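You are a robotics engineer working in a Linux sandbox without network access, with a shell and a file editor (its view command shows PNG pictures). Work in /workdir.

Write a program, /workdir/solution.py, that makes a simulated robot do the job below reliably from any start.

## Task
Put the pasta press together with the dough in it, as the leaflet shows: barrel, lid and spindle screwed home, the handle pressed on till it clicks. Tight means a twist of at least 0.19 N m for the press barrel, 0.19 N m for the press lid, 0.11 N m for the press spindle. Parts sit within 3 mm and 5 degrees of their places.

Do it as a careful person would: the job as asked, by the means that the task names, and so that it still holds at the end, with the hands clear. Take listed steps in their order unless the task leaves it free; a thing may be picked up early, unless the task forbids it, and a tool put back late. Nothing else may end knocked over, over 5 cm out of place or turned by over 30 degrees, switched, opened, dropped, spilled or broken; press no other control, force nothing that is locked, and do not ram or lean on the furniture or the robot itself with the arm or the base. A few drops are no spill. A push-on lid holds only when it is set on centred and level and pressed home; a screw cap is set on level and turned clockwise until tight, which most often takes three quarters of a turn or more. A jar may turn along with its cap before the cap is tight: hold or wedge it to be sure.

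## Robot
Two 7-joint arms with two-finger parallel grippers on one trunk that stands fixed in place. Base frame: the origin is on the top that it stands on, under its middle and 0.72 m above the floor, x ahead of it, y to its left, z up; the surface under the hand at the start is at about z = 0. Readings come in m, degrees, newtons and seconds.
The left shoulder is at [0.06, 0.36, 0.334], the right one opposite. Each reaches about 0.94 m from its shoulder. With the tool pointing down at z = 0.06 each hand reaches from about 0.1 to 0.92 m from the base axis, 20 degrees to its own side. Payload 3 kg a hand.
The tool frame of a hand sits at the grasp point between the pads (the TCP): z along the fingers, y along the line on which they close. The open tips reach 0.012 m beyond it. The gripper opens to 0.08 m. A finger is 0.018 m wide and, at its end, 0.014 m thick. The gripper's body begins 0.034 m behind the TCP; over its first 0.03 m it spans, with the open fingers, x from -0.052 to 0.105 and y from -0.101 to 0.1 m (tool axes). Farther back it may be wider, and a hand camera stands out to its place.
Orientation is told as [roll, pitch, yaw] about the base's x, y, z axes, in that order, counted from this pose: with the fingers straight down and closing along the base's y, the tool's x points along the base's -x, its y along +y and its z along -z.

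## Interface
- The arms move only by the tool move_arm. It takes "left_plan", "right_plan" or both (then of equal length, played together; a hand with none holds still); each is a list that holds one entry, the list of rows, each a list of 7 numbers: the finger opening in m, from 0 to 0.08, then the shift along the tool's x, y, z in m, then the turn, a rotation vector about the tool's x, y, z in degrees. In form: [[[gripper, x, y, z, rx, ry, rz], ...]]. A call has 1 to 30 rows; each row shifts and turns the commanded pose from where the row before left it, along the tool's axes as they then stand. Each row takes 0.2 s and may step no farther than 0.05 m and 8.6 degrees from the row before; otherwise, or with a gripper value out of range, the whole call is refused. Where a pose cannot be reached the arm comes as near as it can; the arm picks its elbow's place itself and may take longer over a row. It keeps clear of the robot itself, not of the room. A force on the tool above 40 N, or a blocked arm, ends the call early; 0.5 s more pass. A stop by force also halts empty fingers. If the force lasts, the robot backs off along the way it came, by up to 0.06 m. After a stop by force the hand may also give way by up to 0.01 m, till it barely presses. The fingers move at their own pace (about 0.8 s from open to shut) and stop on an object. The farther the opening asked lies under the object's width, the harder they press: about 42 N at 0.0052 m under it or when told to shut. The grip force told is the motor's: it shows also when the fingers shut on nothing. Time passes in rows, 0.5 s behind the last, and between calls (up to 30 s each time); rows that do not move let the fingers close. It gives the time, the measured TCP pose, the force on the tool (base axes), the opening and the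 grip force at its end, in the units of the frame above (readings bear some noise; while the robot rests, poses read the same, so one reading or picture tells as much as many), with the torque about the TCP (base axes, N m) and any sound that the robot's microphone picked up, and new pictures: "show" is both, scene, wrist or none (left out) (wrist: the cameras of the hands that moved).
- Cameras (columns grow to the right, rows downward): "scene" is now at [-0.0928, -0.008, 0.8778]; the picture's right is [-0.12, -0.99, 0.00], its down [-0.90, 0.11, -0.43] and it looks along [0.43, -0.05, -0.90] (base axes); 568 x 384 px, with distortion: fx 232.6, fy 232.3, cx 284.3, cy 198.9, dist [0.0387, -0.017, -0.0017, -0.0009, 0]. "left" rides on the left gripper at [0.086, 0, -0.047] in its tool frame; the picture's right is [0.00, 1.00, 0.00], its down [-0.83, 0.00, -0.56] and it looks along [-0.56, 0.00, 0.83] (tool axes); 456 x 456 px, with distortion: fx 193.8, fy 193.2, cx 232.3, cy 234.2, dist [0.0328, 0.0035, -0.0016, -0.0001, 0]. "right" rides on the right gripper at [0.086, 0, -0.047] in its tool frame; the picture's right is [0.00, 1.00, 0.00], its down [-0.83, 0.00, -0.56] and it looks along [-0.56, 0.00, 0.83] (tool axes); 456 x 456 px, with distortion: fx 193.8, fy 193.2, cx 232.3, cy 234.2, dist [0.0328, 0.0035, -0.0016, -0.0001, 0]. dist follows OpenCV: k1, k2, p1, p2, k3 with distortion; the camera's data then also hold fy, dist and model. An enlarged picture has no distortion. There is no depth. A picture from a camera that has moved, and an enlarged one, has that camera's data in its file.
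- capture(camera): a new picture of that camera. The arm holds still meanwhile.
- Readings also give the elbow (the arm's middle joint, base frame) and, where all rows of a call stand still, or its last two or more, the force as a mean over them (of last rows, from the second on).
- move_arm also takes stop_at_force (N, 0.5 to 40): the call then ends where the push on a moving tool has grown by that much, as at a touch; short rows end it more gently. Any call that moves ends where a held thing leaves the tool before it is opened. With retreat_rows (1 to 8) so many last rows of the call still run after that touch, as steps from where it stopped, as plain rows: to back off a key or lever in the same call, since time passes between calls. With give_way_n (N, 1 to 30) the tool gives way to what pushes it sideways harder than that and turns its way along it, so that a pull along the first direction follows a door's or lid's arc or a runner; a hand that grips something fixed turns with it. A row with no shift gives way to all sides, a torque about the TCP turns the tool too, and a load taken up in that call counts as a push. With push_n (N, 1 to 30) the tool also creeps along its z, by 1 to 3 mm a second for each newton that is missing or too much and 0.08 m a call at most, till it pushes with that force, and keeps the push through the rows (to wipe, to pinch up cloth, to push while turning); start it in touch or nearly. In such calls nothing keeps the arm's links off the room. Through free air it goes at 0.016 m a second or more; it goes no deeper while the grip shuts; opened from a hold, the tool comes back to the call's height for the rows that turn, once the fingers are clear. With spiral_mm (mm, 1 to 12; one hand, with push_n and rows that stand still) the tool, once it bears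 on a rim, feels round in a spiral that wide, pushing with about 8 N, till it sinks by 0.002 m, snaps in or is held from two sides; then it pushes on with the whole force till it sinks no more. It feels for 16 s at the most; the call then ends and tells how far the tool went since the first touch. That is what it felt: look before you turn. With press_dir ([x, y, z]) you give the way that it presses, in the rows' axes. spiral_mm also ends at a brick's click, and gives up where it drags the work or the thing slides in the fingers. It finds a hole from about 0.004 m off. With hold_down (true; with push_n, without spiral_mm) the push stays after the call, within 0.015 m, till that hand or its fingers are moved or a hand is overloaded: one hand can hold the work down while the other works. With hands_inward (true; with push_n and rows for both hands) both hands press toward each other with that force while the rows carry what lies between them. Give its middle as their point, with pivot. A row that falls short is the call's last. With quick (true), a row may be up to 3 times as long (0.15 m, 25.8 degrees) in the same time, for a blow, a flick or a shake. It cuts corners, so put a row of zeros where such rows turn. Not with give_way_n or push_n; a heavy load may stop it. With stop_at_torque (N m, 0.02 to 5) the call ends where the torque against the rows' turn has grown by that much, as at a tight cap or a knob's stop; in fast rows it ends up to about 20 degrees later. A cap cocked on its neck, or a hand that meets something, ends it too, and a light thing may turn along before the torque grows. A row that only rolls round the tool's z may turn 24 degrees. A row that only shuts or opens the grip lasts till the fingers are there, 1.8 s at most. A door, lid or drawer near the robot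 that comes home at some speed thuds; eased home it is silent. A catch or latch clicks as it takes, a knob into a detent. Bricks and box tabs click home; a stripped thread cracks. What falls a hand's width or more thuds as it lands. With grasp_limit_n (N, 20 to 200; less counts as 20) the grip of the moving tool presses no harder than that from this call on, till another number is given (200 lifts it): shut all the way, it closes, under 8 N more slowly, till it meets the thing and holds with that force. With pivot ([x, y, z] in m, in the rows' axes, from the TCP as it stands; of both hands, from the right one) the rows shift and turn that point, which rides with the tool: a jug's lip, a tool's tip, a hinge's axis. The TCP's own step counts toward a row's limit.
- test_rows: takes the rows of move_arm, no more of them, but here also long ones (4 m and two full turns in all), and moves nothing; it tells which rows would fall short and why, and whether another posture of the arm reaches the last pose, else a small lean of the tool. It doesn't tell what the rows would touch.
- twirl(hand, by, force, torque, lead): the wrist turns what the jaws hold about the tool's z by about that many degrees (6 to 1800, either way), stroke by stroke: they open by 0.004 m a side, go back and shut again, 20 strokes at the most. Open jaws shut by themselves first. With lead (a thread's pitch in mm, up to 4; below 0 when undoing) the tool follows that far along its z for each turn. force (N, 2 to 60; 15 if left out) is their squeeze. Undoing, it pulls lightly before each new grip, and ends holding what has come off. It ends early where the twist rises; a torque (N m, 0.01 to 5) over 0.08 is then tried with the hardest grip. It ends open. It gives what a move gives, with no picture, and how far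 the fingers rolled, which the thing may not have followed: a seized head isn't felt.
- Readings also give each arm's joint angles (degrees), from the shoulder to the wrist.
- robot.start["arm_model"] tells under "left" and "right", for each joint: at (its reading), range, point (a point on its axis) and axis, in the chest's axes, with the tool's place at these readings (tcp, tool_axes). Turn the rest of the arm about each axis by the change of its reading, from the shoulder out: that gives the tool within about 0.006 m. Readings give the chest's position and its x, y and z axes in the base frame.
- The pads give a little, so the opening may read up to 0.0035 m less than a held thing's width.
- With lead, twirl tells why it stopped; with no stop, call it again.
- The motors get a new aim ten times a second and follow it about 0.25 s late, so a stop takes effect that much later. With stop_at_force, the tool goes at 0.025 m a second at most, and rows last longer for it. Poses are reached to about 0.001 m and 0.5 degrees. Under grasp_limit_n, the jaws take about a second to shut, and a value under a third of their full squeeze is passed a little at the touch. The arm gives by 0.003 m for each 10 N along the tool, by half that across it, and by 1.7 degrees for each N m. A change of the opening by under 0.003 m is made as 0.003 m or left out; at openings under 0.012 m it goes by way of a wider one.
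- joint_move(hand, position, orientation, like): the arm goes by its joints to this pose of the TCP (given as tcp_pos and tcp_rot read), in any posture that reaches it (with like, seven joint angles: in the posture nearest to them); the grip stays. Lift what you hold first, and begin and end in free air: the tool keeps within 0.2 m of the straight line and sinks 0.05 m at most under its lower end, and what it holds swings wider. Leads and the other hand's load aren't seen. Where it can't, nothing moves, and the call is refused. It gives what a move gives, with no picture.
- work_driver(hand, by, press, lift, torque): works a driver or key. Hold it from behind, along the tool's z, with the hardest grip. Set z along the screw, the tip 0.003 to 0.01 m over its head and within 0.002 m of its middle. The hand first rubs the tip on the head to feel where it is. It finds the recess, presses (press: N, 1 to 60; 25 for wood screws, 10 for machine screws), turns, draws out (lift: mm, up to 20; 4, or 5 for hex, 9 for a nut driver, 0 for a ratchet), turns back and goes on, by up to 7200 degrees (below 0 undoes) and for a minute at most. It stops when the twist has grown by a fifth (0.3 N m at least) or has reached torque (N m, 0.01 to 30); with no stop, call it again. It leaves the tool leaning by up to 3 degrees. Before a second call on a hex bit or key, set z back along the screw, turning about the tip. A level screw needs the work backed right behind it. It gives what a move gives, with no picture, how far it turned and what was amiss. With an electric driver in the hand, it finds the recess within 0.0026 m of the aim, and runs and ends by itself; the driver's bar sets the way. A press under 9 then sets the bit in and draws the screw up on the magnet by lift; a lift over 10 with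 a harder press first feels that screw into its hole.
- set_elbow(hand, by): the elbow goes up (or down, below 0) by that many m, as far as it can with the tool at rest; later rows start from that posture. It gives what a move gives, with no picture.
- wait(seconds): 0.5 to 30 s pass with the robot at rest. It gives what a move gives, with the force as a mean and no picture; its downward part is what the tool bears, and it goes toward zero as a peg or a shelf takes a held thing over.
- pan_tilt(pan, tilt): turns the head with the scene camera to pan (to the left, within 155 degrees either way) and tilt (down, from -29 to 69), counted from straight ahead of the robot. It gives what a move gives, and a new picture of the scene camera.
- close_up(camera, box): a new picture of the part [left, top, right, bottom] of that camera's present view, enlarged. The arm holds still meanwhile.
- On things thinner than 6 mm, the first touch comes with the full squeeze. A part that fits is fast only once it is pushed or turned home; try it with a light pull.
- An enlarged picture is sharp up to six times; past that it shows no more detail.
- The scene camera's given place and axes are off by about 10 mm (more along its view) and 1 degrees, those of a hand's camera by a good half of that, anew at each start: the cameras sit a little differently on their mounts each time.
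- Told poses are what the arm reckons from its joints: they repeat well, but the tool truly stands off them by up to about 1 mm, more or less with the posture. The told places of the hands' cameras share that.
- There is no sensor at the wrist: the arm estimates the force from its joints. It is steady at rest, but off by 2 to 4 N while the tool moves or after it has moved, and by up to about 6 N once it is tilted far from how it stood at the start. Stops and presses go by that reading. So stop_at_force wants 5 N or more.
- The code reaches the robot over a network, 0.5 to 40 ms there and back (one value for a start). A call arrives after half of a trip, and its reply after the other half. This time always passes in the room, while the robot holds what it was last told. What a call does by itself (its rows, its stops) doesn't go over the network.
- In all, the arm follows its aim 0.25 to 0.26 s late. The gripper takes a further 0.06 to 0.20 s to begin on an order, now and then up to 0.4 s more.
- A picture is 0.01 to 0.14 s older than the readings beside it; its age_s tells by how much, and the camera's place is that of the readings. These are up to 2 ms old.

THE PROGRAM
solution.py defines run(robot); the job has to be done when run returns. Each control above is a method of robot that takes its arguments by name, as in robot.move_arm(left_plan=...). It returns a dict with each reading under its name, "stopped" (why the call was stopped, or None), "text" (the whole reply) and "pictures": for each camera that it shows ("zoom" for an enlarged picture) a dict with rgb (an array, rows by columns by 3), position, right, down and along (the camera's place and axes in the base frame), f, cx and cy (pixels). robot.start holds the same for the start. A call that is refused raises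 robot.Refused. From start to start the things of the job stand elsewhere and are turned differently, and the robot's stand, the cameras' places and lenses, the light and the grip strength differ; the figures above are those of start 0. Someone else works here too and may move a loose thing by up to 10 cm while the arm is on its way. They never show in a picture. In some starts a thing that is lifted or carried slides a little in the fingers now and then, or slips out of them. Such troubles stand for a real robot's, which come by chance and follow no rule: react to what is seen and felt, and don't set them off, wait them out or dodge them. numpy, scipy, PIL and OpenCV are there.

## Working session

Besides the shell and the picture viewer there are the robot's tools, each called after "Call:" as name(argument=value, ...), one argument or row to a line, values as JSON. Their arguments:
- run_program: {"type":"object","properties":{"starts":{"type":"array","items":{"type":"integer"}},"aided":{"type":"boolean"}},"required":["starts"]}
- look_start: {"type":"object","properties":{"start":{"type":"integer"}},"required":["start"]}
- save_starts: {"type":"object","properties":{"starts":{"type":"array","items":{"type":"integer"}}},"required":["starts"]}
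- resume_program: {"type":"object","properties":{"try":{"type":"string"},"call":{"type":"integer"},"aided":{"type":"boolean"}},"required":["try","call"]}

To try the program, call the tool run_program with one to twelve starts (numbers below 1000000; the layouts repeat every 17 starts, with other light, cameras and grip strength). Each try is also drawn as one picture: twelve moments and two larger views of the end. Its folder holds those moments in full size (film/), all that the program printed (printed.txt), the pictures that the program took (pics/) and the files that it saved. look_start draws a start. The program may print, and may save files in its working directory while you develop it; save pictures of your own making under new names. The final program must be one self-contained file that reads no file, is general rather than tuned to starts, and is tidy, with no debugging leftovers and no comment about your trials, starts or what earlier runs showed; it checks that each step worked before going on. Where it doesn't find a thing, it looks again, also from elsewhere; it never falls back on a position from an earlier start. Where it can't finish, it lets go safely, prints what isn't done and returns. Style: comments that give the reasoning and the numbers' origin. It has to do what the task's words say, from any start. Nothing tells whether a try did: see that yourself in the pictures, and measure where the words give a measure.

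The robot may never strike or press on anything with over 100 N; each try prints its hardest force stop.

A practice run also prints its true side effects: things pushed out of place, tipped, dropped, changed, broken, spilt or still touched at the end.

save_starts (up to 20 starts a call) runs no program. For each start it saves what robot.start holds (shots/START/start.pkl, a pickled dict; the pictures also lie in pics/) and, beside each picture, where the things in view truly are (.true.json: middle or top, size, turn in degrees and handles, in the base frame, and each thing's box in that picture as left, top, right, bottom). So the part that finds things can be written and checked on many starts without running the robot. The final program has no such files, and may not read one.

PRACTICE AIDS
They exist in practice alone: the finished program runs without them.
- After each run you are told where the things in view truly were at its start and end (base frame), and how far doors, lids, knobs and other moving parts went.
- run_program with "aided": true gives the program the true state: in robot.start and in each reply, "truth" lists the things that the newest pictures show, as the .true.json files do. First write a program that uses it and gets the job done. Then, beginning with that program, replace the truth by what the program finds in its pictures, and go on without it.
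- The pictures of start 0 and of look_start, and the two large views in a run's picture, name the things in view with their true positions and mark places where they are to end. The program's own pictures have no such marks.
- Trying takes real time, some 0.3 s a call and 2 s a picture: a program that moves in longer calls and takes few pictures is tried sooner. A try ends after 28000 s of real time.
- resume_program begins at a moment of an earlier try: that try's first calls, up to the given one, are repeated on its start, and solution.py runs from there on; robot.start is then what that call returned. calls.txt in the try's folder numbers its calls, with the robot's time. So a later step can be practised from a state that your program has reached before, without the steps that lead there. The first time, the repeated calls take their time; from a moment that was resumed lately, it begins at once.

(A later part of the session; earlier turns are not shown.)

```bash
cd /workdir/dev; cat src/72_parts.py src/74_finding.py src/76_holds.py src/80_scene.py
```

```text
# ------------------------------------------------------- the press's parts
# Sizes in mm, measured in close-ups. Each part's z is its axis as it goes into the press,
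# counted from its foot.

class Part:
    """A rigid thing: its solids by colour, and the ways in which it can rest on a level top,
    as (tilt about its y, roll about its x, the turn after which it looks the same again)."""

    def __init__(self, name, rests, **coats):
        self.name = name
        self.coats = {colour: Shape(*solids) for colour, solids in coats.items()}
        self.shape = Shape(*itertools.chain(*coats.values()))
        self.cloud = self.shape.cloud()
        self.rests = []
        for tilt, roll, period in rests:
            rest = pose(rotation=turn(Y, tilt) @ turn(X, roll)) @ pose(-self.shape.middle)
            self.rests.append((shifted(rest, -apply(rest, self.cloud)[:, 2].min() * Z), np.arange(0, period or 1, 10)))


def standing_at(x, profile):
    return Lathe(profile, pose(x * MM * X))


UPRIGHT, UPSIDE_DOWN, LYING = (0, 0, 0), (180, 0, 0), (90, 0, 360)
RING = Lathe([(15.85, 100), (22.56, 100), (22.56, 110), (20.4, 110), (19.33, 108.9), (19.33, 102.1), (15.85, 102.1)])
STAND = Part("stand", [(0, 0, 180)], brass=[RING],
             green=[Block((-85, -70, 0), (85, 70, 12), 1.2), Block((-70, -33, 90), (70, 33, 100), 1)],
             steel=[standing_at(x, profile) for x in (-56, 56) for profile in (
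                 [(0, 12), (6, 12), (6, 90), (0, 90)], [(0, 100), (7.5, 100), (7.5, 105), (4, 109), (0, 109)])])
SOCKET = Part("brass ring", [UPRIGHT], brass=[RING])
HOLDER = Part("holder", [(0, 0, 90)], wood=[Block((-29.6, -29.6, 0), (29.6, 29.6, 36), 0.4),
                                            Lathe([(6.5, 35.9), (6.6, 35.9), (6.6, 36), (6.5, 36)])])
DIE = Part("die", [UPRIGHT, (90, 0, 180)],
           bronze=[Lathe([(0, 0), (17.85, 0), (18.95, 1.1), (18.95, 14.9), (17.85, 16), (0, 16)])])
BARREL = Part("barrel", [(92.6, 0, 360), UPRIGHT, UPSIDE_DOWN],
              brass=[Lathe([(23.3, 0), (26.2, 0), (27, 0.8), (27, 13.5), (23.4, 16.2), (23.4, 83), (22.8, 95),
                            (20.5, 95), (20.5, 11), (23.3, 11)])])
ROLL = [(0, 0), (16, 0), (17.4, 1.4), (17.4, 48.6), (16, 50), (0, 50)]
DOUGH = Part("dough", [UPRIGHT, (90, 0, 180)], dough=[Lathe(ROLL)])
PISTON = Part("piston", [UPRIGHT, LYING, UPSIDE_DOWN, (128, 0, 360)],
              blue=[Lathe([(0, 0), (18.1, 0), (19.1, 1), (19.1, 11.1), (18.1, 12.1), (7.9, 12.1), (7.9, 25.1),
                           (7, 26), (0, 26)])])
LID = Part("lid", [UPRIGHT, UPSIDE_DOWN, LYING, (132, 0, 360)],
           brass=[Lathe([(23.5, 0), (26.7, 0), (27.7, 1), (27.7, 17.1), (26.7, 18.1), (13, 18.1), (13, 33.2),
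                         (12, 34.2), (7.8, 34.2), (6.5, 32.9), (6.5, 12), (23.5, 12)])])
# The square on the spindle's head may stand at any angle; here it is taken as round.
SPINDLE = Part("spindle", [(84, 0, 360)],
               thread=[Lathe([(0, 0), (4.5, 0), (5.5, 1), (5.5, 69.4), (12.85, 69.4), (12.85, 81.6), (5, 81.6),
                              (5, 93.3), (0, 93.3)])])
SQUARE = Part("square", [(0, 0, 90)],
              steel=[Lathe([(0, 69.4), (12.85, 69.4), (12.85, 81.6), (0, 81.6)]), Block((-4.5, -4.5, 81), (4.5, 4.5, 93.5), 0.15)])
HANDLE = Part("handle", [(0, roll, 180) for roll in (0, 90, 180, 270)],
              steel=[Block((-12.9, -10.9, 0), (12.9, 10.9, 18.8), 0.3)],
              wood=[Lathe([(0, 12.9), (5.9, 12.9), (8.7, 30), (8.7, 67), (6.9, 68.8), (0, 68.8)],
                          pose(0.0095 * Z, turn(Y, end))) for end in (-90, 90)])


@functools.cache
def squeezed(opening):
    """In the jaws the dough flattens along its whole length, to 0.6 mm more than they read."""
    return Part("dough", [UPRIGHT], dough=[Lathe(ROLL, np.diag([1, min((opening + 0.6 * MM) / 0.0348, 1), 1, 1]))])


# ------------------------------------------------------------ finding a part

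CELL = 3 * MM  # of the view from above in which parts are looked for
LOOSE = freedom_of([(X, 8 * MM), (Y, 8 * MM), (Z, 6 * MM)], [(X, 4), (Y, 4), (Z, 10)])
ON_TABLE = freedom_of([(X, 4 * MM), (Y, 4 * MM), (Z, 0.4 * MM)], [(X, 0.5), (Y, 0.5), (Z, 5)])


def likeness(view, part, at, others=()):
    """How far a part at this pose fills its outline with its own colours, less how far they
    spill over it."""
    corners = view.project(apply(at, grid(*part.shape.bounds.T)))
    low, high = np.clip([corners.min(0) - 8, corners.max(0) + 8], 0, view.size - 1)
    step = max(np.sqrt(np.prod(high - low) / 2500), 1)
    pixels = grid(*[np.arange(a, b + step, step) for a, b in zip(low, high)])
    pixels = pixels.reshape(-1, len(np.arange(low[1], high[1] + step, step)), 2)
    rays = view.rays(pixels.reshape(-1, 2))
    distance = np.linalg.norm(apply(at, part.shape.middle) - view.eye)
    behind = apply(inverse(at), view.eye + (distance + part.shape.reach) * rays)
    free = in_sight(view, view.eye + distance * rays, others).reshape(pixels.shape[:2])
    colour, *minor = sorted(part.coats, key=lambda c: c == "steel")
    covers = {c: shape.hides(behind, apply(inverse(at), view.eye)).reshape(free.shape) for c, shape in part.coats.items()}
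    body = np.any(list(covers.values()), 0)
    halo = ndimage.binary_dilation(body, iterations=4) & ~ndimage.binary_dilation(body, iterations=2) & free
    if (body & free).sum() < 0.25 * body.sum() + 5 or not halo.any():
        return 0.0
    painted = np.max([covers[c] * sampled(view.paint(c), pixels) for c in covers], 0)
    fills = [painted[cover & free].mean() for cover in covers.values() if (cover & free).any()]
    return float(min(fills) - 0.7 * sampled(view.paint(colour), pixels[halo]).mean())


def guesses(view, part, rest, yaws, centre, radius, floor):
    """Likely poses of a part in one way of resting: each colour's picture is laid onto the level
    of the solids that bear it, and compared with their plan view. Gives lists of like poses."""
    half = int(part.shape.reach / CELL) + 5
    cells = np.arange(-int(radius / CELL) - half, int(radius / CELL) + half + 1) * CELL
    ground = grid(centre[0] + cells, centre[1] + cells, [floor])
    scores = np.zeros((len(yaws), len(cells), len(cells)), np.float32)
    for colour, shape in part.coats.items():
        cloud = apply(rest, shape.cloud(CELL))
        level = ground + np.percentile(cloud[:, 2], 70) * Z
        above = np.where(in_sight(view, level), sampled(view.paint(colour), view.project(level)), 0.1)
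        above = above.reshape(scores.shape[1:]).astype(np.float32)
        for score, yaw in zip(scores, yaws):
            plan = np.zeros((2 * half + 1,) * 2, np.uint8)
            plan[tuple((cloud @ turn(Z, yaw).T / CELL + half + 0.5).astype(int).T[:2])] = 1
            plan = cv2.morphologyEx(plan, cv2.MORPH_CLOSE, np.ones((2, 2)), anchor=(0, 0))
            halo = cv2.dilate(plan, np.ones((9, 9))) - cv2.dilate(plan, np.ones((5, 5)))
            fill, spill = (cv2.filter2D(above, -1, k / k.sum()) for k in (plan, halo))
            # The root makes a little spill count, as at the ends of a rim that only looks like a rod.
            score += (fill - (colour != "steel") * 0.6 * np.sqrt(np.maximum(spill, 0))) / len(part.coats)
    best = np.pad(scores.max(0)[half:-half, half:-half], half)
    peaks = np.flatnonzero((best == ndimage.maximum_filter(best, 15)) & (best > 0.2))
    found = []
    for peak in peaks[np.argsort(-best.flat[peaks])][:6]:
        row, column = np.unravel_index(peak, best.shape)
        window = scores[:, max(row - 5, 0):row + 6, max(column - 5, 0):column + 6]
        poses = []
        for i in np.flatnonzero(window.max((1, 2)) > best.flat[peak] - 0.1):
            a, b = np.unravel_index(window[i].argmax(), window.shape[1:])
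            spot = ground[(max(row - 5, 0) + a) * len(cells) + max(column - 5, 0) + b]
            poses.append(pose(spot, turn(Z, yaws[i])) @ rest)
        found.append((best.flat[peak], poses))
    return found


def ribbing(view, at):
    """How much of the light's change along the spindle's shank has the thread's pitch of 4 mm."""
    along = np.arange(6, 64, 0.5) * MM
    toward = unit(apply(inverse(at), view.eye) * [1, 1, 0])
    lines = np.array([0.0055 * turn(Z, a) @ toward for a in range(-45, 46, 15)])[:, None] + along[:, None] * Z
    light = view.colours(view.project(apply(at, lines.reshape(-1, 3))))[:, 1].reshape(len(lines), -1)
    light -= ndimage.uniform_filter1d(light, 24)
    waves = np.exp(2j * np.pi * along[:, None] / (np.linspace(3.8, 4.2, 9) * MM))
    return float((np.abs(light @ waves) ** 2).sum(0).max() * 2 / len(along) / ((light ** 2).sum() + 9 * light.size))


def worth(view, part, at, share, others):
    """How well a pose accounts for a picture; about 0.5 and more for the true one. Edges count by
    their length, less the fifth that chance bears out, so that a way of resting does not win
    by having few of them to show."""
    middle = apply(at, part.shape.middle)
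    usual = pose(middle, part.rests[0][0][:3, :3]) @ pose(-part.shape.middle)
    length, usual = ((0.4 + 0.6 * part.shape.edges(apply(inverse(p), view.eye), 2 * MM)[2]).sum() for p in (at, usual))
    value = ((share - 0.2) * min(length / usual, 1.2) + likeness(view, part, at, others)) / 2
    if part is SPINDLE and view.pixel_size(middle) < 1.2 * MM and at[2, 2] < 0.7:
        value += 0.5 * min(ribbing(view, at), 0.4) - 0.1
    lowest = apply(at, part.cloud)[:, 2].min()
    return value - 15 * max(-lowest - 3 * MM, 0)  # nothing sinks into the table


def matched(views, part, poses, radius, others=(), freedom=LOOSE, keep=2):
    """The best fit that starts from one of the poses, as (worth, pose). Each is tried up to
    radius aside, along the first two rows of freedom."""
    view = views[-1]
    slack = max(radius / 7, view.pixel_size(apply(poses[0], part.shape.middle)))
    aside = np.arange(-int(radius / slack), int(radius / slack) + 1) * slack
    aside = pose(np.vstack([np.zeros(2), grid(aside, aside)]) @ unit(freedom[:2, :3]))
    tried = [(outline_scores(view, part.shape, aside @ at, slack, others), at) for at in poses]
    tried.sort(key=lambda t: -t[0].max())
    fits = [refine(views, part.shape, aside[s.argmax()] @ at, freedom, 3 * slack, others) for s, at in tried[:keep]]
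    return max(((worth(view, part, at, share, others), at) for at, share in fits), key=lambda f: f[0])


def search(views, part, centre, radius, others=(), floor=0.0):
    """Every likely place of a part round a spot, as (worth, pose), the best first."""
    likely = [g for rest, yaws in part.rests for g in guesses(views[-1], part, rest, yaws, centre, radius, floor)]
    likely = [poses for score, poses in likely if score > max(s for s, _ in likely) - 0.3]
    return sorted((matched(views, part, poses, 0.01, others) for poses in likely), key=lambda f: -f[0])


def grounded(views, part, fit, others=()):
    """One picture tells a thing's distance poorly. Where it all but rests on the table, it is
    fitted again as doing so, unless the picture speaks against that."""
    value, at = fit
    middle, eye = apply(at, part.shape.middle), views[-1].eye
    rest = max((rest for rest, _ in part.rests), key=lambda rest: rest[2, :3] @ at[2, :3] if part is HANDLE
               else -abs(np.arccos(rest[2, 2]) - np.arccos(np.clip(at[2, 2], -1, 1))))
    # The part's own direction that points up at rest; a round part may have rolled.
    up = rest[2, :3] if part is HANDLE else np.r_[np.hypot(*rest[2, :2]) * unit(at[2, :2]), rest[2, 2]]
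    height = apply(rest, part.shape.middle)[2]
    if angle_between(up, at[2, :3]) > 6 or abs(middle[2] - height) > 0.03 * np.linalg.norm(eye - middle):
        return fit
    spot = middle + (eye - middle) * (height - middle[2]) / (eye - middle)[2]
    level = pose(spot, aligning(at[:3, :3] @ up, Z) @ at[:3, :3]) @ pose(-part.shape.middle)
    again = matched(views, part, [level], 2 * MM, others, ON_TABLE)
    return again if again[0] > value - 0.06 else fit
# ------------------------------------------------- ways to hold each part

class Hold(NamedTuple):
    grasp: np.ndarray  # the tool's pose in the part's frame
    width: float
    cost: float = 0.0  # set against the merit of the postures that it allows


class Held(NamedTuple):
    part: Part
    hold: Hold


def across(width, *rows):
    """Holds across a round part, from rows of (height on its axis, tilt from its top, how far the
    TCP stays short of the axis, cost), in mm and degrees. A tilted hold comes in two: with the
    camera toward the part's foot, where it sees best what that meets, and away from it."""
    return [Hold(pose(height * MM * Z, turn(Y, sign * tilt) @ TOOL_DOWN) @ pose(-short * MM * Z), width * MM,
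                 cost + 0.4 * (sign > 0))
            for height, tilt, short, cost in rows for sign in ((-1, 1) if tilt % 180 else (-1,))]


def along_handle(width, x, tilts, cost):
    """Holds across the handle at x mm from its middle, from all four sides."""
    return [Hold(pose((x * MM, 0, 0.0095), turn(X, roll) @ turn(Y, tilt) @ TOOL_DOWN) @ pose(-0.0045 * Z),
                 (width[roll % 180 // 90]) * MM, cost + abs(tilt) / 100)
            for roll in (0, 90, 180, 270) for tilt in tilts]


# The pads span -5 to 12 mm along the tool and the palm begins at -34: the heights keep the tips
# off the table and the part off the palm.
HOLDS = {
    DIE: across(37.9, (17.5, 0, 0, 0), (12, 25, 4, 0.2), (11, 45, 6, 0.4), (9, 65, 5, 0.5), (8, 90, 3, 0.5)),
    BARREL: across(46.8, (82, 0, 0, 0), (79, 35, 2, 0.1), (78, 45, 2, 0.05), (75, 55, 3, 0), (71, 65, 4, 0.1),
                   (62, 78, 4, 0.3), (45, 90, 3, 0.6)) + across(54, (10, 180, 0, 0.3), (7, 135, 3, 0.5)),
    DOUGH: across(34.8, (46, 0, 0, 0), (42, 25, 3, 0.1), (38, 45, 3, 0.1), (37, 60, 3, 0.3), (34, 75, 3, 0.4),
                  (25, 90, 3, 0.4)),
    PISTON: across(15.8, (26, 0, 0, 0), (21, 90, 0, 0.5))
    + across(38.2, (14.5, 0, 0, 0.3), (10, 25, 6, 0.4), (9, 45, 8, 0.4), (6, 90, 4, 0.5), (3, 135, 6, 0.5), (0, 180, 0, 0.3)),
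    LID: across(55.4, (16, 0, 0, 0), (12, 25, 4, 0.3), (11, 45, 6, 0.5), (9, 90, 3, 0.5), (7, 135, 6, 0.5), (5, 180, 0, 0.3))
    + across(26, (32, 0, 0, 0.4)),
    SPINDLE: across(25.7, (78, 0, 0, 0), (75.5, 40, 5, 0.1), (75.5, 52, 4.5, 0), (75.5, 65, 4, 0.05), (75.5, 78, 4, 0.1))
    + across(12, (35, 90, 5.5, 0.5), (25, 125, 8, 0.6)),
    HANDLE: along_handle((21.8, 18.8), 0, (0, -20, 20), 0) + along_handle((17.4, 17.4), 55, (0, 35), 0.5)
    + along_handle((17.4, 17.4), -55, (0, -35), 0.5),
}
CLEARANCE = 0.016  # the jaws open this much wider than what they take or let go


def ends(part, at):
    """The die and the dough are the same either way up."""
    return [at, at @ pose(2 * part.shape.middle, turn(X, 180))][:1 + (part in (DIE, DOUGH))]


def alike(part, at, step=15):
    """The poses that are the same as this one, as far as holding the part goes. For a round
    part that lies, these have y level or nearly so: the jaws close along it."""
    if part is HANDLE:
        return [at, at @ pose(rotation=turn(Z, 180))]
    found = []
    for end in ends(part, at):
        axis = end[:3, 2]
        if abs(axis[2]) > 0.9:
            sides = turn(Z, np.arange(0, 360, step)) @ Y
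        else:
            sides = turn(axis, np.add.outer((0, 180), (0, 15, -15, 30, -30)).ravel()) @ np.cross(Z, axis)
        for x in unit(np.cross(sides, axis)):
            found.append(pose(end[:3, 3], np.array([x, np.cross(axis, x), axis]).T))
    return found


def lowest_finger(tool, opening):
    balls = hand_balls(opening)[len(PALM_BALLS):]
    return (apply(tool, balls[:, :3])[..., 2] - balls[:, 3]).min(-1)


def backed(tool, by):
    return tool @ pose(-by * Z)


class Seat(NamedTuple):
    """Where a part is put, upright, on the axis of its base (the stand, the holder or a spot
    on the table). Heights are those of the part's foot."""
    mouth: float  # where it begins to enter
    rest: float  # where it rests when let go
    home: float  # where it ends, screwed or pressed
    guide: Optional[Part] = None  # what it is aimed by
    inside: float = 0.0  # how deep it has to be in a bore that the fingers cannot enter
    lead: float = 0.0  # mm a turn
    twist: float = 0.0  # N m that count as tight
    doubt: float = 0.003  # how far off a picture may tell its height there


# In the leaflet's order.
SEATS = {
    DIE: Seat(0.110, 0.1021, 0.1021, SOCKET, inside=0.002),
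    BARREL: Seat(0.118, 0.106, 0.100, SOCKET, lead=2, twist=0.19),
    DOUGH: Seat(0.195, 0.118, 0.118, BARREL, inside=0.015, doubt=0.006),
    PISTON: Seat(0.195, 0.168, 0.168, BARREL, inside=0.008),
    LID: Seat(0.195, 0.189, 0.183, BARREL, lead=2, twist=0.19),
    SPINDLE: Seat(0.217, 0.212, 0.194, LID, lead=4, twist=0.11, doubt=0.007),
    HANDLE: Seat(0.2875, 0.277, 0.276, SQUARE),
}
OWNER = {SOCKET: STAND, SQUARE: SPINDLE}  # guides that are only a piece of a thing
IN_HOLDER = Seat(0.036, 0.005, 0.005, HOLDER, inside=0.02)
ON_SPOT = Seat(0.0, 0.0, 0.0)


def release_height(seat, hold):
    """How low the part's foot is brought before it is let go, or None where the hold does not allow it."""
    if not seat.inside:
        return seat.rest
    depth = min(lowest_finger(hold.grasp, hold.width) - 1.5 * MM, seat.mouth - seat.rest, 0.032)
    return seat.mouth - depth if depth >= seat.inside else None


def serves(part, hold):
    """Can the part go into the press in this hold? The spindle has to be turned and the handle
    pressed without letting go, so these are held from straight above."""
    tilt, aside = angle_between(hold.grasp[:3, 2], -Z), np.hypot(*hold.grasp[:2, 3])
    if part is SPINDLE:
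        return tilt < 3 and aside < 2 * MM
    if part is HANDLE:
        return tilt < 25 and aside < 8 * MM
    return tilt < 85 and release_height(SEATS[part], hold) is not None
# ------------------------------------------------------ what is known of the table

class Scene:
    """Where the things were last seen, and the relief of everything else."""

    MAP_CELL, MAP_CORNER, MAP_SIZE = 5 * MM, np.array([-0.2, -1.1]), (220, 440)

    def __init__(self):
        self.loose = {}  # the stand, the holder and the parts that are not in the press: their poses
        self.fitted = {}  # the parts in the press: the heights of their feet
        self.reliefs = {}  # by vantage
        self.cells = self.MAP_CORNER + (grid(*map(np.arange, self.MAP_SIZE)) + 0.5) * self.MAP_CELL
        self.seen = np.zeros(len(self.cells), bool)
        self.rough = np.zeros((0, 3))

    def on_axis(self, height):
        return shifted(self.loose[STAND], height * Z)

    def things(self, *but):
        press = {part: self.on_axis(height) for part, height in self.fitted.items() if STAND in self.loose}
        return [(part, at) for part, at in {**self.loose, **press}.items() if part not in but]

    def shapes(self, *but):
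        return [(part.shape, at) for part, at in self.things(*but)]

    def points(self, *but):
        return np.vstack([self.rough] + [apply(at, part.cloud) for part, at in self.things(*but)])

    def crowded(self, part, at, things):
        """Would the part reach well into one of the things?"""
        body = apply(at, part.cloud[::7])
        return any(thing.shape.holds(apply(inverse(place), body)).mean() > 0.12
                   or np.linalg.norm(apply(place, thing.shape.middle) - apply(at, part.shape.middle)) < 0.01
                   for thing, place in things)

    def add_relief(self, vantage, views, robot):
        """Keep what stands out over the table's noise (7 mm), but not the robot (balls) and the
        known things: those have exact shapes, and some will move."""
        points = relief(views)
        points = points[(points[:, 2] > 7 * MM) & (np.abs(points[:, 1] - vantage[1]) < 0.34)]
        points = points[ball_gaps(points[:, None], np.zeros(1), robot[:, :3], robot[:, 3]) > 0.03]
        self.reliefs[vantage] = points
        self.seen |= in_sight(views[-1], np.c_[self.cells, np.zeros(len(self.cells))])
        known = np.vstack([[[-1, 0, 0]]] + [apply(at, part.cloud) for part, at in self.things()])
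        solid, plan = cKDTree(known), cKDTree(known[:, :2])
        heights = np.zeros(self.MAP_SIZE)
        for key, points in self.reliefs.items():
            # Highlights on metal seem to lie at any depth, so all over a thing's plan view goes, too.
            points = points[(solid.query(points, distance_upper_bound=0.03)[0] > 0.02)
                            & (plan.query(points[:, :2], distance_upper_bound=0.03)[0] > 0.008)]
            self.reliefs[key] = points
            cells = ((points[:, :2] - self.MAP_CORNER) / self.MAP_CELL).astype(int)
            inside = ((cells >= 0) & (cells < self.MAP_SIZE)).all(1)
            np.maximum.at(heights, tuple(cells[inside].T), points[inside, 2])
        # The arm's shadow moves between the pictures and shows as low thin lines, and a chance match
        # as a speck. So a low thing has to be 2 cm broad, and a higher one cover six cells.
        heights = ndimage.grey_closing(heights, 3)
        patches = ndimage.label(heights > 0.018, np.ones((3, 3)))[0]
        real = (patches > 0) & (np.bincount(patches.ravel())[patches] >= 6)
        heights = np.where(real, heights, ndimage.grey_opening(heights, 4)) - 3 * MM
        # Ahead of the robot, ground that no picture has shown counts as built up.
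        heights.flat[~self.seen & (self.cells[:, 0] > 0.45)] = CEILING
        tops, feet = heights.ravel(), ndimage.minimum_filter(heights, 3).ravel()
        self.rough = np.vstack([np.c_[self.cells, tops - down][tops - down > np.maximum(feet - MM, 0)]
                                for down in np.arange(0, CEILING, 8 * MM)])

    def spots(self, part, count=5):
        """Bare places for setting the part down: near the stand, apart from each other."""
        spots = grid(np.arange(0.15, 0.56, 0.02), np.arange(-0.7, 0.71, 0.02), [0])
        room = cKDTree(self.points(part)[:, :2]).query(spots[:, :2])[0] - part.shape.bounds[1, 0]
        for shoulder in SHOULDER.values():
            room[np.linalg.norm(spots[:, :2] - shoulder[:2], axis=1) < 0.2] = 0
        merit = 4 * np.minimum(room, 0.06) - np.linalg.norm(spots - self.loose[STAND][:3, 3], axis=1)
        found = []
        for i in np.argsort(-merit):
            if room[i] > 0.022 and len(found) < count and all(np.linalg.norm(spots[i] - s) > 0.09 for s in found):
                found.append(spots[i])
        return [pose(spot) for spot in found]
```

```bash
cd /workdir/dev; cat src/82_moving.py src/84_looking.py src/86_routes.py
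```

```text
# --------------------------------------------------------- moving the two arms

# The idle arm waits folded, with its hand high and out to its own side.
PARKED = np.array([-50.0, -35, 0, 130, 0, 75, -45])
NO_LOAD = np.zeros((0, 4))


def load_balls(held):
    if not held:
        return NO_LOAD
    points = apply(inverse(held.hold.grasp), held.part.shape.cloud(0.012))
    return np.c_[points, np.full(len(points), 0.006)]


class Move(NamedTuple):
    merit: float
    choice: int  # which of the strokes offered
    stroke: np.ndarray
    joints: np.ndarray


class Mover:
    """Plans for one arm at a time, with the other one parked."""

    def __init__(self, link, scene):
        self.scene = scene
        self.arms = [Arm(link, side) for side in SHOULDER]
        self.floor = CEILING  # until the table has been surveyed, the arms keep above all that may be on it
        # After a failure, chance is added to the merits so that something else is tried.
        self.restless, self.chance = 0.0, np.random.default_rng(0)

    def partner(self, arm):
        return self.arms[arm is self.arms[0]]

    def space(self, arm, but=(), beside=None, load=NO_LOAD):
        """The arm's room beside the other arm's balls, by default those of its parked posture."""
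        beside = robot_balls(self.partner(arm).side, PARKED) if beside is None else beside
        return Space(arm.side, self.scene.points(*but), beside + [0, 0, 0, SELF_MARGIN], load, self.floor)

    def moves(self, space, strokes, opening, costs=0.0, **options):
        """The strokes that the arm can make, the best first."""
        strokes = np.array(strokes)
        if not len(strokes):
            return []
        arm = self.arms[space.side == "right"]
        merits, joints = space.rate(strokes, opening, arm.joints, **options)
        merits = merits - costs - self.restless * self.chance.random(len(strokes))
        merits[lowest_finger(strokes.reshape(-1, 4, 4), opening).reshape(len(strokes), -1).min(1) < MM / 2] = -np.inf
        return [Move(merits[i], i, strokes[i], joints[i]) for i in np.argsort(-merits) if np.isfinite(merits[i])]

    def reach(self, arm, joints):
        """Take the arm to a posture by a way that is clear; False where there is none."""
        partner = self.partner(arm)
        beside = np.vstack([robot_balls(partner.side, partner.joints), placed(partner.tool, load_balls(partner.held))])
        way = self.space(arm, beside=beside, load=load_balls(arm.held)).path(arm.joints, joints, arm.opening)
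        return bool(way) and arm.swing(way)

    def park(self, arm):
        if gap(arm.tool, tool_poses(arm.side, PARKED)[0])[0] > 0.02 and not self.reach(arm, PARKED):
            raise Trouble(f"the {arm.side} arm has no way to its side")

    def begin(self, arm, moves, alone=True):
        """Bring the hand to the start of the first of the moves to which there is a way."""
        if alone:
            self.park(self.partner(arm))
        for move in moves[:4]:
            if self.reach(arm, move.joints):
                arm.settle(move.stroke[0], 1.5 * MM)
                return move
        raise Trouble(f"the {arm.side} arm finds no way")
# -------------------------------------------------------------------- looking

# From 0.48 m up a hand camera sees 0.65 m of the table's depth past its fingers. The first four
# vantages cover what the arms reach; the others see behind things and farther out.
VANTAGE_HEIGHT = 0.48
VANTAGES = [(0.32, 0.2), (0.32, -0.2), (0.32, 0.6), (0.32, -0.6)]
MORE_VANTAGES = [(0.5, 0.0), (0.2, 0.0), (0.5, 0.4), (0.5, -0.4), (0.2, 0.75), (0.2, -0.75)]
STEREO = 0.055 * np.array([X, Y, -X, -Y, 0 * X])
# Worths: a thing in plain view has 0.55 to 0.8, a chance likeness under 0.45, mostly far under.
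SURE, LIKELY, FAINT = 0.55, 0.36, 0.25
ON_AXIS = freedom_of([(X, 3 * MM), (Y, 3 * MM), (Z, 0.7 * MM)], [(Z, 8)])


def corners(part, at):
    return apply(at, part.cloud[::5])


class Looker:
    def __init__(self, mover):
        self.mover, self.scene = mover, mover.scene
        self.eyes = {arm: Eye(arm) for arm in mover.arms}
        self.misled = []  # (part, spot) where a close look did not find what was expected

    def survey(self, wanted, near=None):
        """Look down on the table until the wanted things are found: from all usual vantages, or,
        given a spot, from the nearest first."""
        vantages = VANTAGES + MORE_VANTAGES
        if near is not None:
            vantages.sort(key=lambda v: np.hypot(*(v - near[:2])) + 0.25 * (v in MORE_VANTAGES))
        worths = {}
        for part in wanted:
            self.scene.loose.pop(part, None)
        for count, vantage in enumerate(vantages, 1):
            self.look_down(vantage, wanted, worths)
            enough = SURE if count < len(VANTAGES) else LIKELY + 0.05
            if (near is not None or count >= len(VANTAGES)) and all(worths.get(p, 0) > enough for p in wanted):
                break
        missing = [part.name for part in wanted if part not in self.scene.loose]
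        if missing:
            raise Trouble("nowhere to be seen: " + ", ".join(missing))

    def look_down(self, vantage, wanted, worths):
        mover, scene = self.mover, self.scene
        arm = mover.arms[vantage[1] < 0]
        eye = self.eyes[arm]
        yaws = np.array([0, 20, -20, 180, 45, -45, 90, -90])
        # Leaning the hand back by 20 degrees puts the clear part of the picture straight down.
        tools = pose([*vantage, VANTAGE_HEIGHT], turn(Z, yaws) @ TOOL_DOWN @ turn(Y, 20)) @ pose(-eye.mount[:3, 3])
        moves = mover.moves(mover.space(arm), [pose(STEREO) @ tool for tool in tools], WIDE,
                            0.5 * np.abs(np.sin(np.radians(yaws))))
        if not moves:
            return
        stroke, views = mover.begin(arm, moves).stroke, []
        if arm.asked < WIDE and not arm.held:
            arm.jaws(WIDE)
        for tool in stroke:
            arm.settle(tool, 5 * MM, 0.025)
            views.append(eye.snap())
        if eye.cast is None:
            eye.cast = colour_cast(views[-1])
            for view in views:
                view.cast = eye.cast
        for part in wanted:
            self.pick_out(eye, views, part, vantage, worths)
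        robot = np.vstack([robot_balls(a.side, a.joints) for a in mover.arms] + [TRUNK_BALLS])
        scene.add_relief(vantage, views, robot)

    def pick_out(self, eye, views, part, vantage, worths):
        """Try a part's likely places in enlarged pictures, and note the best."""
        scene = self.scene
        if worths.get(part, 0) > 0.68:
            return
        others = scene.shapes(part)
        fits = search(views, part, vantage, 0.36, others)
        if STAND in scene.loose and part in SEATS and np.hypot(*(scene.loose[STAND][:2, 3] - vantage)) < 0.4:
            for floor in {0.1, *(h + p.shape.bounds[1, 2] for p, h in scene.fitted.items() if p in (BARREL, LID))}:
                fits += search(views, part, scene.loose[STAND][:2, 3], 0.07 if floor == 0.1 else 0.02, others, floor)
        tried = []
        for value, at in sorted(fits, key=lambda f: -f[0]):
            spot = apply(at, part.shape.middle)
            if value < FAINT or len(tried) == 6 or worths.get(part, 0) > value + 0.25:
                break
            if any(np.linalg.norm(spot - s) < 0.025 for s in tried) or scene.crowded(part, at, scene.things(part)):
                continue
            tried.append(spot)
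            value, at = self.study(eye, part, at, views)
            value -= 0.12 * sum(p is part and np.linalg.norm(spot - s) < 0.015 for p, s in self.misled)
            if value > worths.get(part, LIKELY):
                worths[part], scene.loose[part] = value, at

    def study(self, eye, part, at, wide=()):
        """A close-up of a loose thing that is known roughly; every way of resting is tried anew."""
        view, others = eye.close_up(corners(part, at), 0.02), self.scene.shapes(part)
        floor = max(apply(at, part.cloud)[:, 2].min() - 0.005, 0)
        value, at = matched([view], part, [at], 0.012, others)
        fit = max([(value + 0.01, at)] + search([view], part, apply(at, part.shape.middle), 0.015, others, floor),
                  key=lambda f: f[0])
        return grounded([*wide, view], part, fit, others)

    def locate(self, arm, part, again=False):
        """Where a loose thing is, seen from near by; if it has gone, it is forgotten."""
        eye, at, others = self.eyes[arm], self.scene.loose[part], self.scene.shapes(part)
        if again:
            view = eye.close_up(corners(part, at), 0.008)
            value, at = grounded([view], part, matched([view], part, [at], 0.004, others), others)
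        else:
            value, at = self.study(eye, part, at)
        if value < FAINT + 0.05 * (not again):
            spot = apply(self.scene.loose.pop(part), part.shape.middle)
            self.misled.append((part, spot))
            raise Lost(part, spot, f"the {part.name} is not where it was")
        self.scene.loose[part] = at
        return at

    def in_hand(self, arm):
        """Measure how the part sits in the fingers. Between the pads it can only slide and swivel."""
        part, hold = arm.held
        tool = arm.tool
        at, (x, y, z) = tool @ inverse(hold.grasp), tool[:3, :3].T
        view = self.eyes[arm].close_up(corners(part, at), 0.012)
        view.own = view.own[:1]
        freedom = freedom_of([(x, 2 * MM), (z, 2 * MM), (y, 0.3 * MM)], [(y, 3), (x, 0.7), (z, 0.7)])
        model = squeezed(round(arm.opening, 4)) if part is DOUGH else part
        value, found = matched([view], model, [at], 0.003, self.scene.shapes(), freedom)
        if value < SURE:
            swivels = [tool @ pose(rotation=turn(Y, a)) @ inverse(hold.grasp) for a in range(-60, 61, 6)]
            wider = matched([view], model, swivels, 0.012, self.scene.shapes(), freedom, 4)
            value, found = max((value, found), (wider[0] - 0.05, wider[1]), key=lambda f: f[0])
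        if value < FAINT / 2:  # the grip tells that it is there
            raise Trouble(f"cannot make out the {part.name} in the hand")
        arm.held = Held(part, hold._replace(grasp=inverse(found) @ tool))

    def aim(self, arm, seat, base, least=0.0):
        """The base's pose as this arm's camera sees it; that takes out the arm's own error, too.
        It stays as it is where less than the least share of the guide's edges is in sight."""
        scene, guide, eye = self.scene, seat.guide, self.eyes[arm]
        owner = OWNER.get(guide, guide)
        lift = pose(scene.fitted.get(owner, 0) * Z)
        at, others = pose(base[:3, 3] * [1, 1, 0], base[:3, :3]) @ lift, scene.shapes(owner)
        whole = eye.view(eye.lens)
        edges = apply(at, guide.shape.edges(apply(inverse(at), whole.eye), 2 * MM)[0])
        if in_sight(whole, edges, others).mean() < least:
            return base
        view = eye.close_up(edges, 0.01)
        starts = [at @ pose(rotation=turn(Z, a)) for a in (range(0, 90, 6) if guide is SQUARE else [0])]
        value, at = matched([view], guide, starts, 0.005, others, ON_AXIS, 4)
        if value < FAINT:
            raise Lost(HOLDER if guide is HOLDER else STAND, base[:3, 3], f"the {guide.name} is not where it was")
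        return at @ inverse(lift)

    def in_press(self, part):
        """Look at the part on the press's axis. Gives the hand that looked and the part's pose,
        or None for the pose where it does not sit there straight."""
        mover, scene, seat = self.mover, self.scene, SEATS[part]
        top = max(seat.rest + part.shape.bounds[1, 2], seat.mouth)
        # The dough lies deep in the barrel, so the camera has to be nearly over it.
        lean = 22 if part is DOUGH else 0
        tools = [scene.on_axis(top) @ pose(rotation=turn(Z, yaw) @ TOOL_DOWN @ turn(Y, lean)) @ pose(-0.07 * Z)
                 for yaw in range(0, 360, 30)]
        arm = min(mover.arms, key=lambda a: np.linalg.norm(a.tool[:3, 3] - tools[0][:3, 3]))
        tool = min(tools, key=lambda tool: gap(tool, arm.tool)[1])
        if gap(tool, arm.tool)[0] > 0.04 or angle_between(tool[:3, 2], arm.tool[:3, 2]) > 10:
            options = [(a, mover.moves(mover.space(a), [[tool] for tool in tools], WIDE)) for a in mover.arms]
            arm, moves = max(options, key=lambda o: o[1][0].merit + 0.7 * (o[0] is arm) if o[1] else -np.inf)
            mover.begin(arm, moves)
        starts = [scene.on_axis(height) for height in {seat.rest, seat.home}]
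        view = self.eyes[arm].close_up(corners(part, starts[0]), 0.012)
        if part is HANDLE:
            starts = [starts[0] @ pose(rotation=turn(Z, a)) for a in range(0, 180, 5)]
        freedom = freedom_of([(X, 2 * MM), (Y, 2 * MM), (Z, 3 * MM)], [(X, 2), (Y, 2), (Z, 5)])
        value, at = matched([view], part, starts, 0.004, scene.shapes(part), freedom)
        astray = np.hypot(*(at[:2, 3] - scene.loose[STAND][:2, 3]))
        sits = (value > FAINT and astray < 4 * MM and angle_between(at[:3, 2], Z) < 5
                and seat.home - seat.doubt < at[2, 3] < seat.rest + seat.doubt)
        return arm, (at if sits else None)
# ------------------------------------------ choosing how a part gets to the press

STAND_OFF, HOVER, LIFT = 0.07, 0.025, 0.04  # before a grasp, over a seat, after a grasp
DETOUR = 2.0  # the merit that it costs to let go of a part on the way
MEETINGS = grid((0.3, 0.42), (-0.2, 0, 0.2), (0.2, 0.34))  # places where both hands can reach in sideways


class Route(NamedTuple):
    """The next thing that an arm does with a part, with the merit of all that has to follow."""
    merit: float = -np.inf
    arm: Optional[Arm] = None
    hold: Optional[Hold] = None
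    moves: tuple = ()
    seat: Optional[Seat] = None  # in putting: the seat, and the pose of what bears it
    base: Optional[np.ndarray] = None
    taker: Optional["Route"] = None  # in handing over: what the other arm does


def best(routes):
    return max(routes, key=lambda route: route.merit, default=Route())


def jaw_room(hold):
    return min(hold.width + CLEARANCE, WIDE)


class Router:
    """Weighs the ways of one part, for the table as it now is. Where no hold does for both taking
    it and fitting it, it is stood upright on the way and taken again, or passed to the other hand."""

    def __init__(self, mover, part):
        self.mover, self.scene, self.part = mover, mover.scene, part
        self.spaces = {arm: mover.space(arm, (part,)) for arm in mover.arms}
        self.fittings = {}

    def take(self, arm, hold, at):
        tools = np.array(alike(self.part, at)) @ hold.grasp
        tools = tools[tools[:, 2, 2] < -0.15]
        strokes = np.stack([backed(tools, STAND_OFF), backed(tools, STAND_OFF / 3), tools, shifted(tools, LIFT * Z)], 1)
        moves = self.mover.moves(self.spaces[arm], strokes, jaw_room(hold), hold.cost + np.abs(tools[:, 2, 1]))
        return Route(moves[0].merit, arm, hold, moves) if moves else Route()

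    def put(self, arm, hold, seat, base, attitude=np.eye(4)):
        """Each stroke passes the pose for looking at the seat, the one over it, the one in it and the retreat."""
        height = release_height(seat, hold)
        if height is None or (attitude @ hold.grasp)[2, 2] > 0.05:
            return Route()
        tools = base @ pose(rotation=turn(Z, np.arange(0, 360, 15))) @ attitude @ hold.grasp
        over, down = shifted(tools, (seat.mouth + HOVER) * Z), shifted(tools, height * Z)
        # The part itself may hide the seat below it, so that is first looked at from one side.
        aside = self.part in (HANDLE, BARREL) or hold.grasp[2, 0] > 0.2
        look = backed(over, 0.03) @ pose(0.035 * Y * aside)
        # The fingers come within 2 mm of a bore's rim by design, so that is no obstacle.
        space = self.mover.space(arm, (self.part, seat.guide)) if seat.inside else self.spaces[arm]
        moves = self.mover.moves(space, np.stack([look, over, down, backed(down, 0.04)], 1), jaw_room(hold),
                                 spin=(-50, 50) if seat.guide is SQUARE or seat.guide is LID else (0, 0),
                                 least=-MM if seat.guide is SOCKET else MM)
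        return Route(moves[0].merit, arm, hold, moves, seat, base) if moves else Route()

    def fit(self, arm, hold):
        key = arm, hold.grasp.tobytes()
        if key not in self.fittings:
            self.fittings[key] = (self.put(arm, hold, SEATS[self.part], self.scene.loose[STAND])
                                  if serves(self.part, hold) else Route())
        return self.fittings[key]

    def fetch(self, at, onward):
        """The best grasp of the part at a pose, given the merit of going on from each hold."""
        found = Route()
        for route in sorted(self.takes(at, onward == self.fit), key=lambda route: -route.merit)[:8]:
            if route.merit - 0.2 > found.merit:  # going on costs at least that
                found = best([found, route._replace(merit=route.merit + onward(route.arm, route.hold).merit)])
        return found

    def takes(self, at, serving):
        return [self.take(arm, hold, at) for hold in HOLDS[self.part] for arm in self.mover.arms
                if not serving or self.fit(arm, hold).moves]

    def spots(self):
        return self.scene.spots(self.part)

    def stations(self):
        """Where the part can stand and then go straight to the press: (merit, seat, base)."""
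        if self.part is SPINDLE:
            places = [(IN_HOLDER, self.scene.loose[HOLDER])] if HOLDER in self.scene.loose else []
        else:
            places = [(ON_SPOT, spot) for spot in self.spots]
        return [(self.fetch(shifted(base, seat.rest * Z), self.fit).merit, seat, base) for seat, base in places]

    def stand_up(self, arm, hold):
        found = Route()
        for merit, seat, base in sorted(self.stations, key=lambda s: -s[0]):
            if merit - DETOUR - 0.25 > found.merit:
                route = self.put(arm, hold, seat, base)
                found = best([found, route._replace(merit=route.merit + merit - DETOUR)])
        return found

    def lay_down(self, arm, hold):
        """Any way of getting the part safely out of the hand."""
        attitudes = [rest @ pose(rotation=turn(Z, half)) for rest, _ in self.part.rests[:3] for half in (0, 180)]
        attitude = min(attitudes, key=lambda a: (a @ hold.grasp)[2, 2])  # the hand most nearly from above
        route = best(self.put(arm, hold, ON_SPOT, spot, attitude) for spot in self.spots)
        return route._replace(merit=route.merit - 6 * DETOUR)

    def hand_over(self, arm, hold):
        """Of the holds in which the other hand gets on, the best that leaves room between the hands."""
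        taker, giver, offers = self.mover.partner(arm), hand_balls(jaw_room(hold)), []
        giver = np.vstack([placed(backed(hold.grasp, by), giver) for by in (0, 0.02)])
        for take in HOLDS[self.part]:
            if angle_between(take.grasp[:3, 2], -Z) > 50:
                continue
            hand, grasps = hand_balls(jaw_room(take)), np.array(alike(self.part, np.eye(4), 30)) @ take.grasp
            rooms = np.min([ball_gaps(apply(backed(grasps, by), hand[:, :3]), hand[:, 3], giver[:, :3], giver[:, 3])
                            for by in (0, 0.02)], 0)
            if rooms.max() > 3 * MM:
                onward = self.fit(taker, take).merit
                onward = onward if np.isfinite(onward) else self.stand_up(taker, take).merit
                offers += [(onward - take.cost - shortfall(room, 0.015), take, grasp)
                           for room, grasp in zip(rooms, grasps) if room > max(rooms.max() - 2 * MM, 3 * MM)]
        offers = sorted((offer for offer in offers if np.isfinite(offer[0])), key=lambda offer: -offer[0])
        return best(self.meet(arm, hold, take, grasp, merit - 1.5 * DETOUR) for merit, take, grasp in offers[:2])

    def meet(self, arm, hold, take, grasp, merit):
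        """A pose of the part in the air at which each hand comes from its own side."""
        mover, taker = self.mover, self.mover.partner(arm)
        crosswise = aligning(unit(hold.grasp[:3, 2] - grasp[:3, 2]), -np.sign(SHOULDER[arm.side][1]) * Y)
        frames = pose(MEETINGS[:, None], turn(Y, np.arange(0, 360, 30)) @ crosswise).reshape(-1, 4, 4)
        frames = frames @ pose(-self.part.shape.middle)
        giving = np.stack([frames @ hold.grasp, backed(frames @ hold.grasp, 0.06)], 1)
        taking = np.stack([backed(frames @ grasp, STAND_OFF), frames @ grasp], 1)
        apart = {move.choice: move.merit for move in mover.moves(self.spaces[taker], taking, jaw_room(take))}
        gives = [move for move in mover.moves(self.spaces[arm], giving, jaw_room(hold)) if move.choice in apart]
        for give in sorted(gives, key=lambda move: -move.merit - apart[move.choice])[:6]:
            space = mover.space(taker, (self.part,), link_balls(arm.side, give.joints))
            for move in mover.moves(space, taking[[give.choice]], jaw_room(take)):
                return Route(merit + give.merit + move.merit, arm, hold, [give], taker=Route(0, taker, take, [move]))
        return Route()

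    def choose(self, weigh):
        """The ways on, from the plainest; a longer one is weighed only where it may be better."""
        route = Route()
        for onward, enough in ((self.fit, 1.75), (self.stand_up, 4), (self.hand_over, 6), (self.lay_down, 0)):
            route = best([route, weigh(onward)])
            if route.merit > -enough * DETOUR:
                break
        return route

    def first(self):
        """How to take the part from where it lies."""
        return self.choose(lambda onward: self.fetch(self.scene.loose[self.part], onward))

    def next(self, arm, fresh):
        """Where to go with the part in hand; it has to be taken anew unless its hold is fresh."""
        hold = arm.held.hold
        return self.choose(lambda onward: onward(arm, hold) if fresh or onward != self.fit else Route())
```

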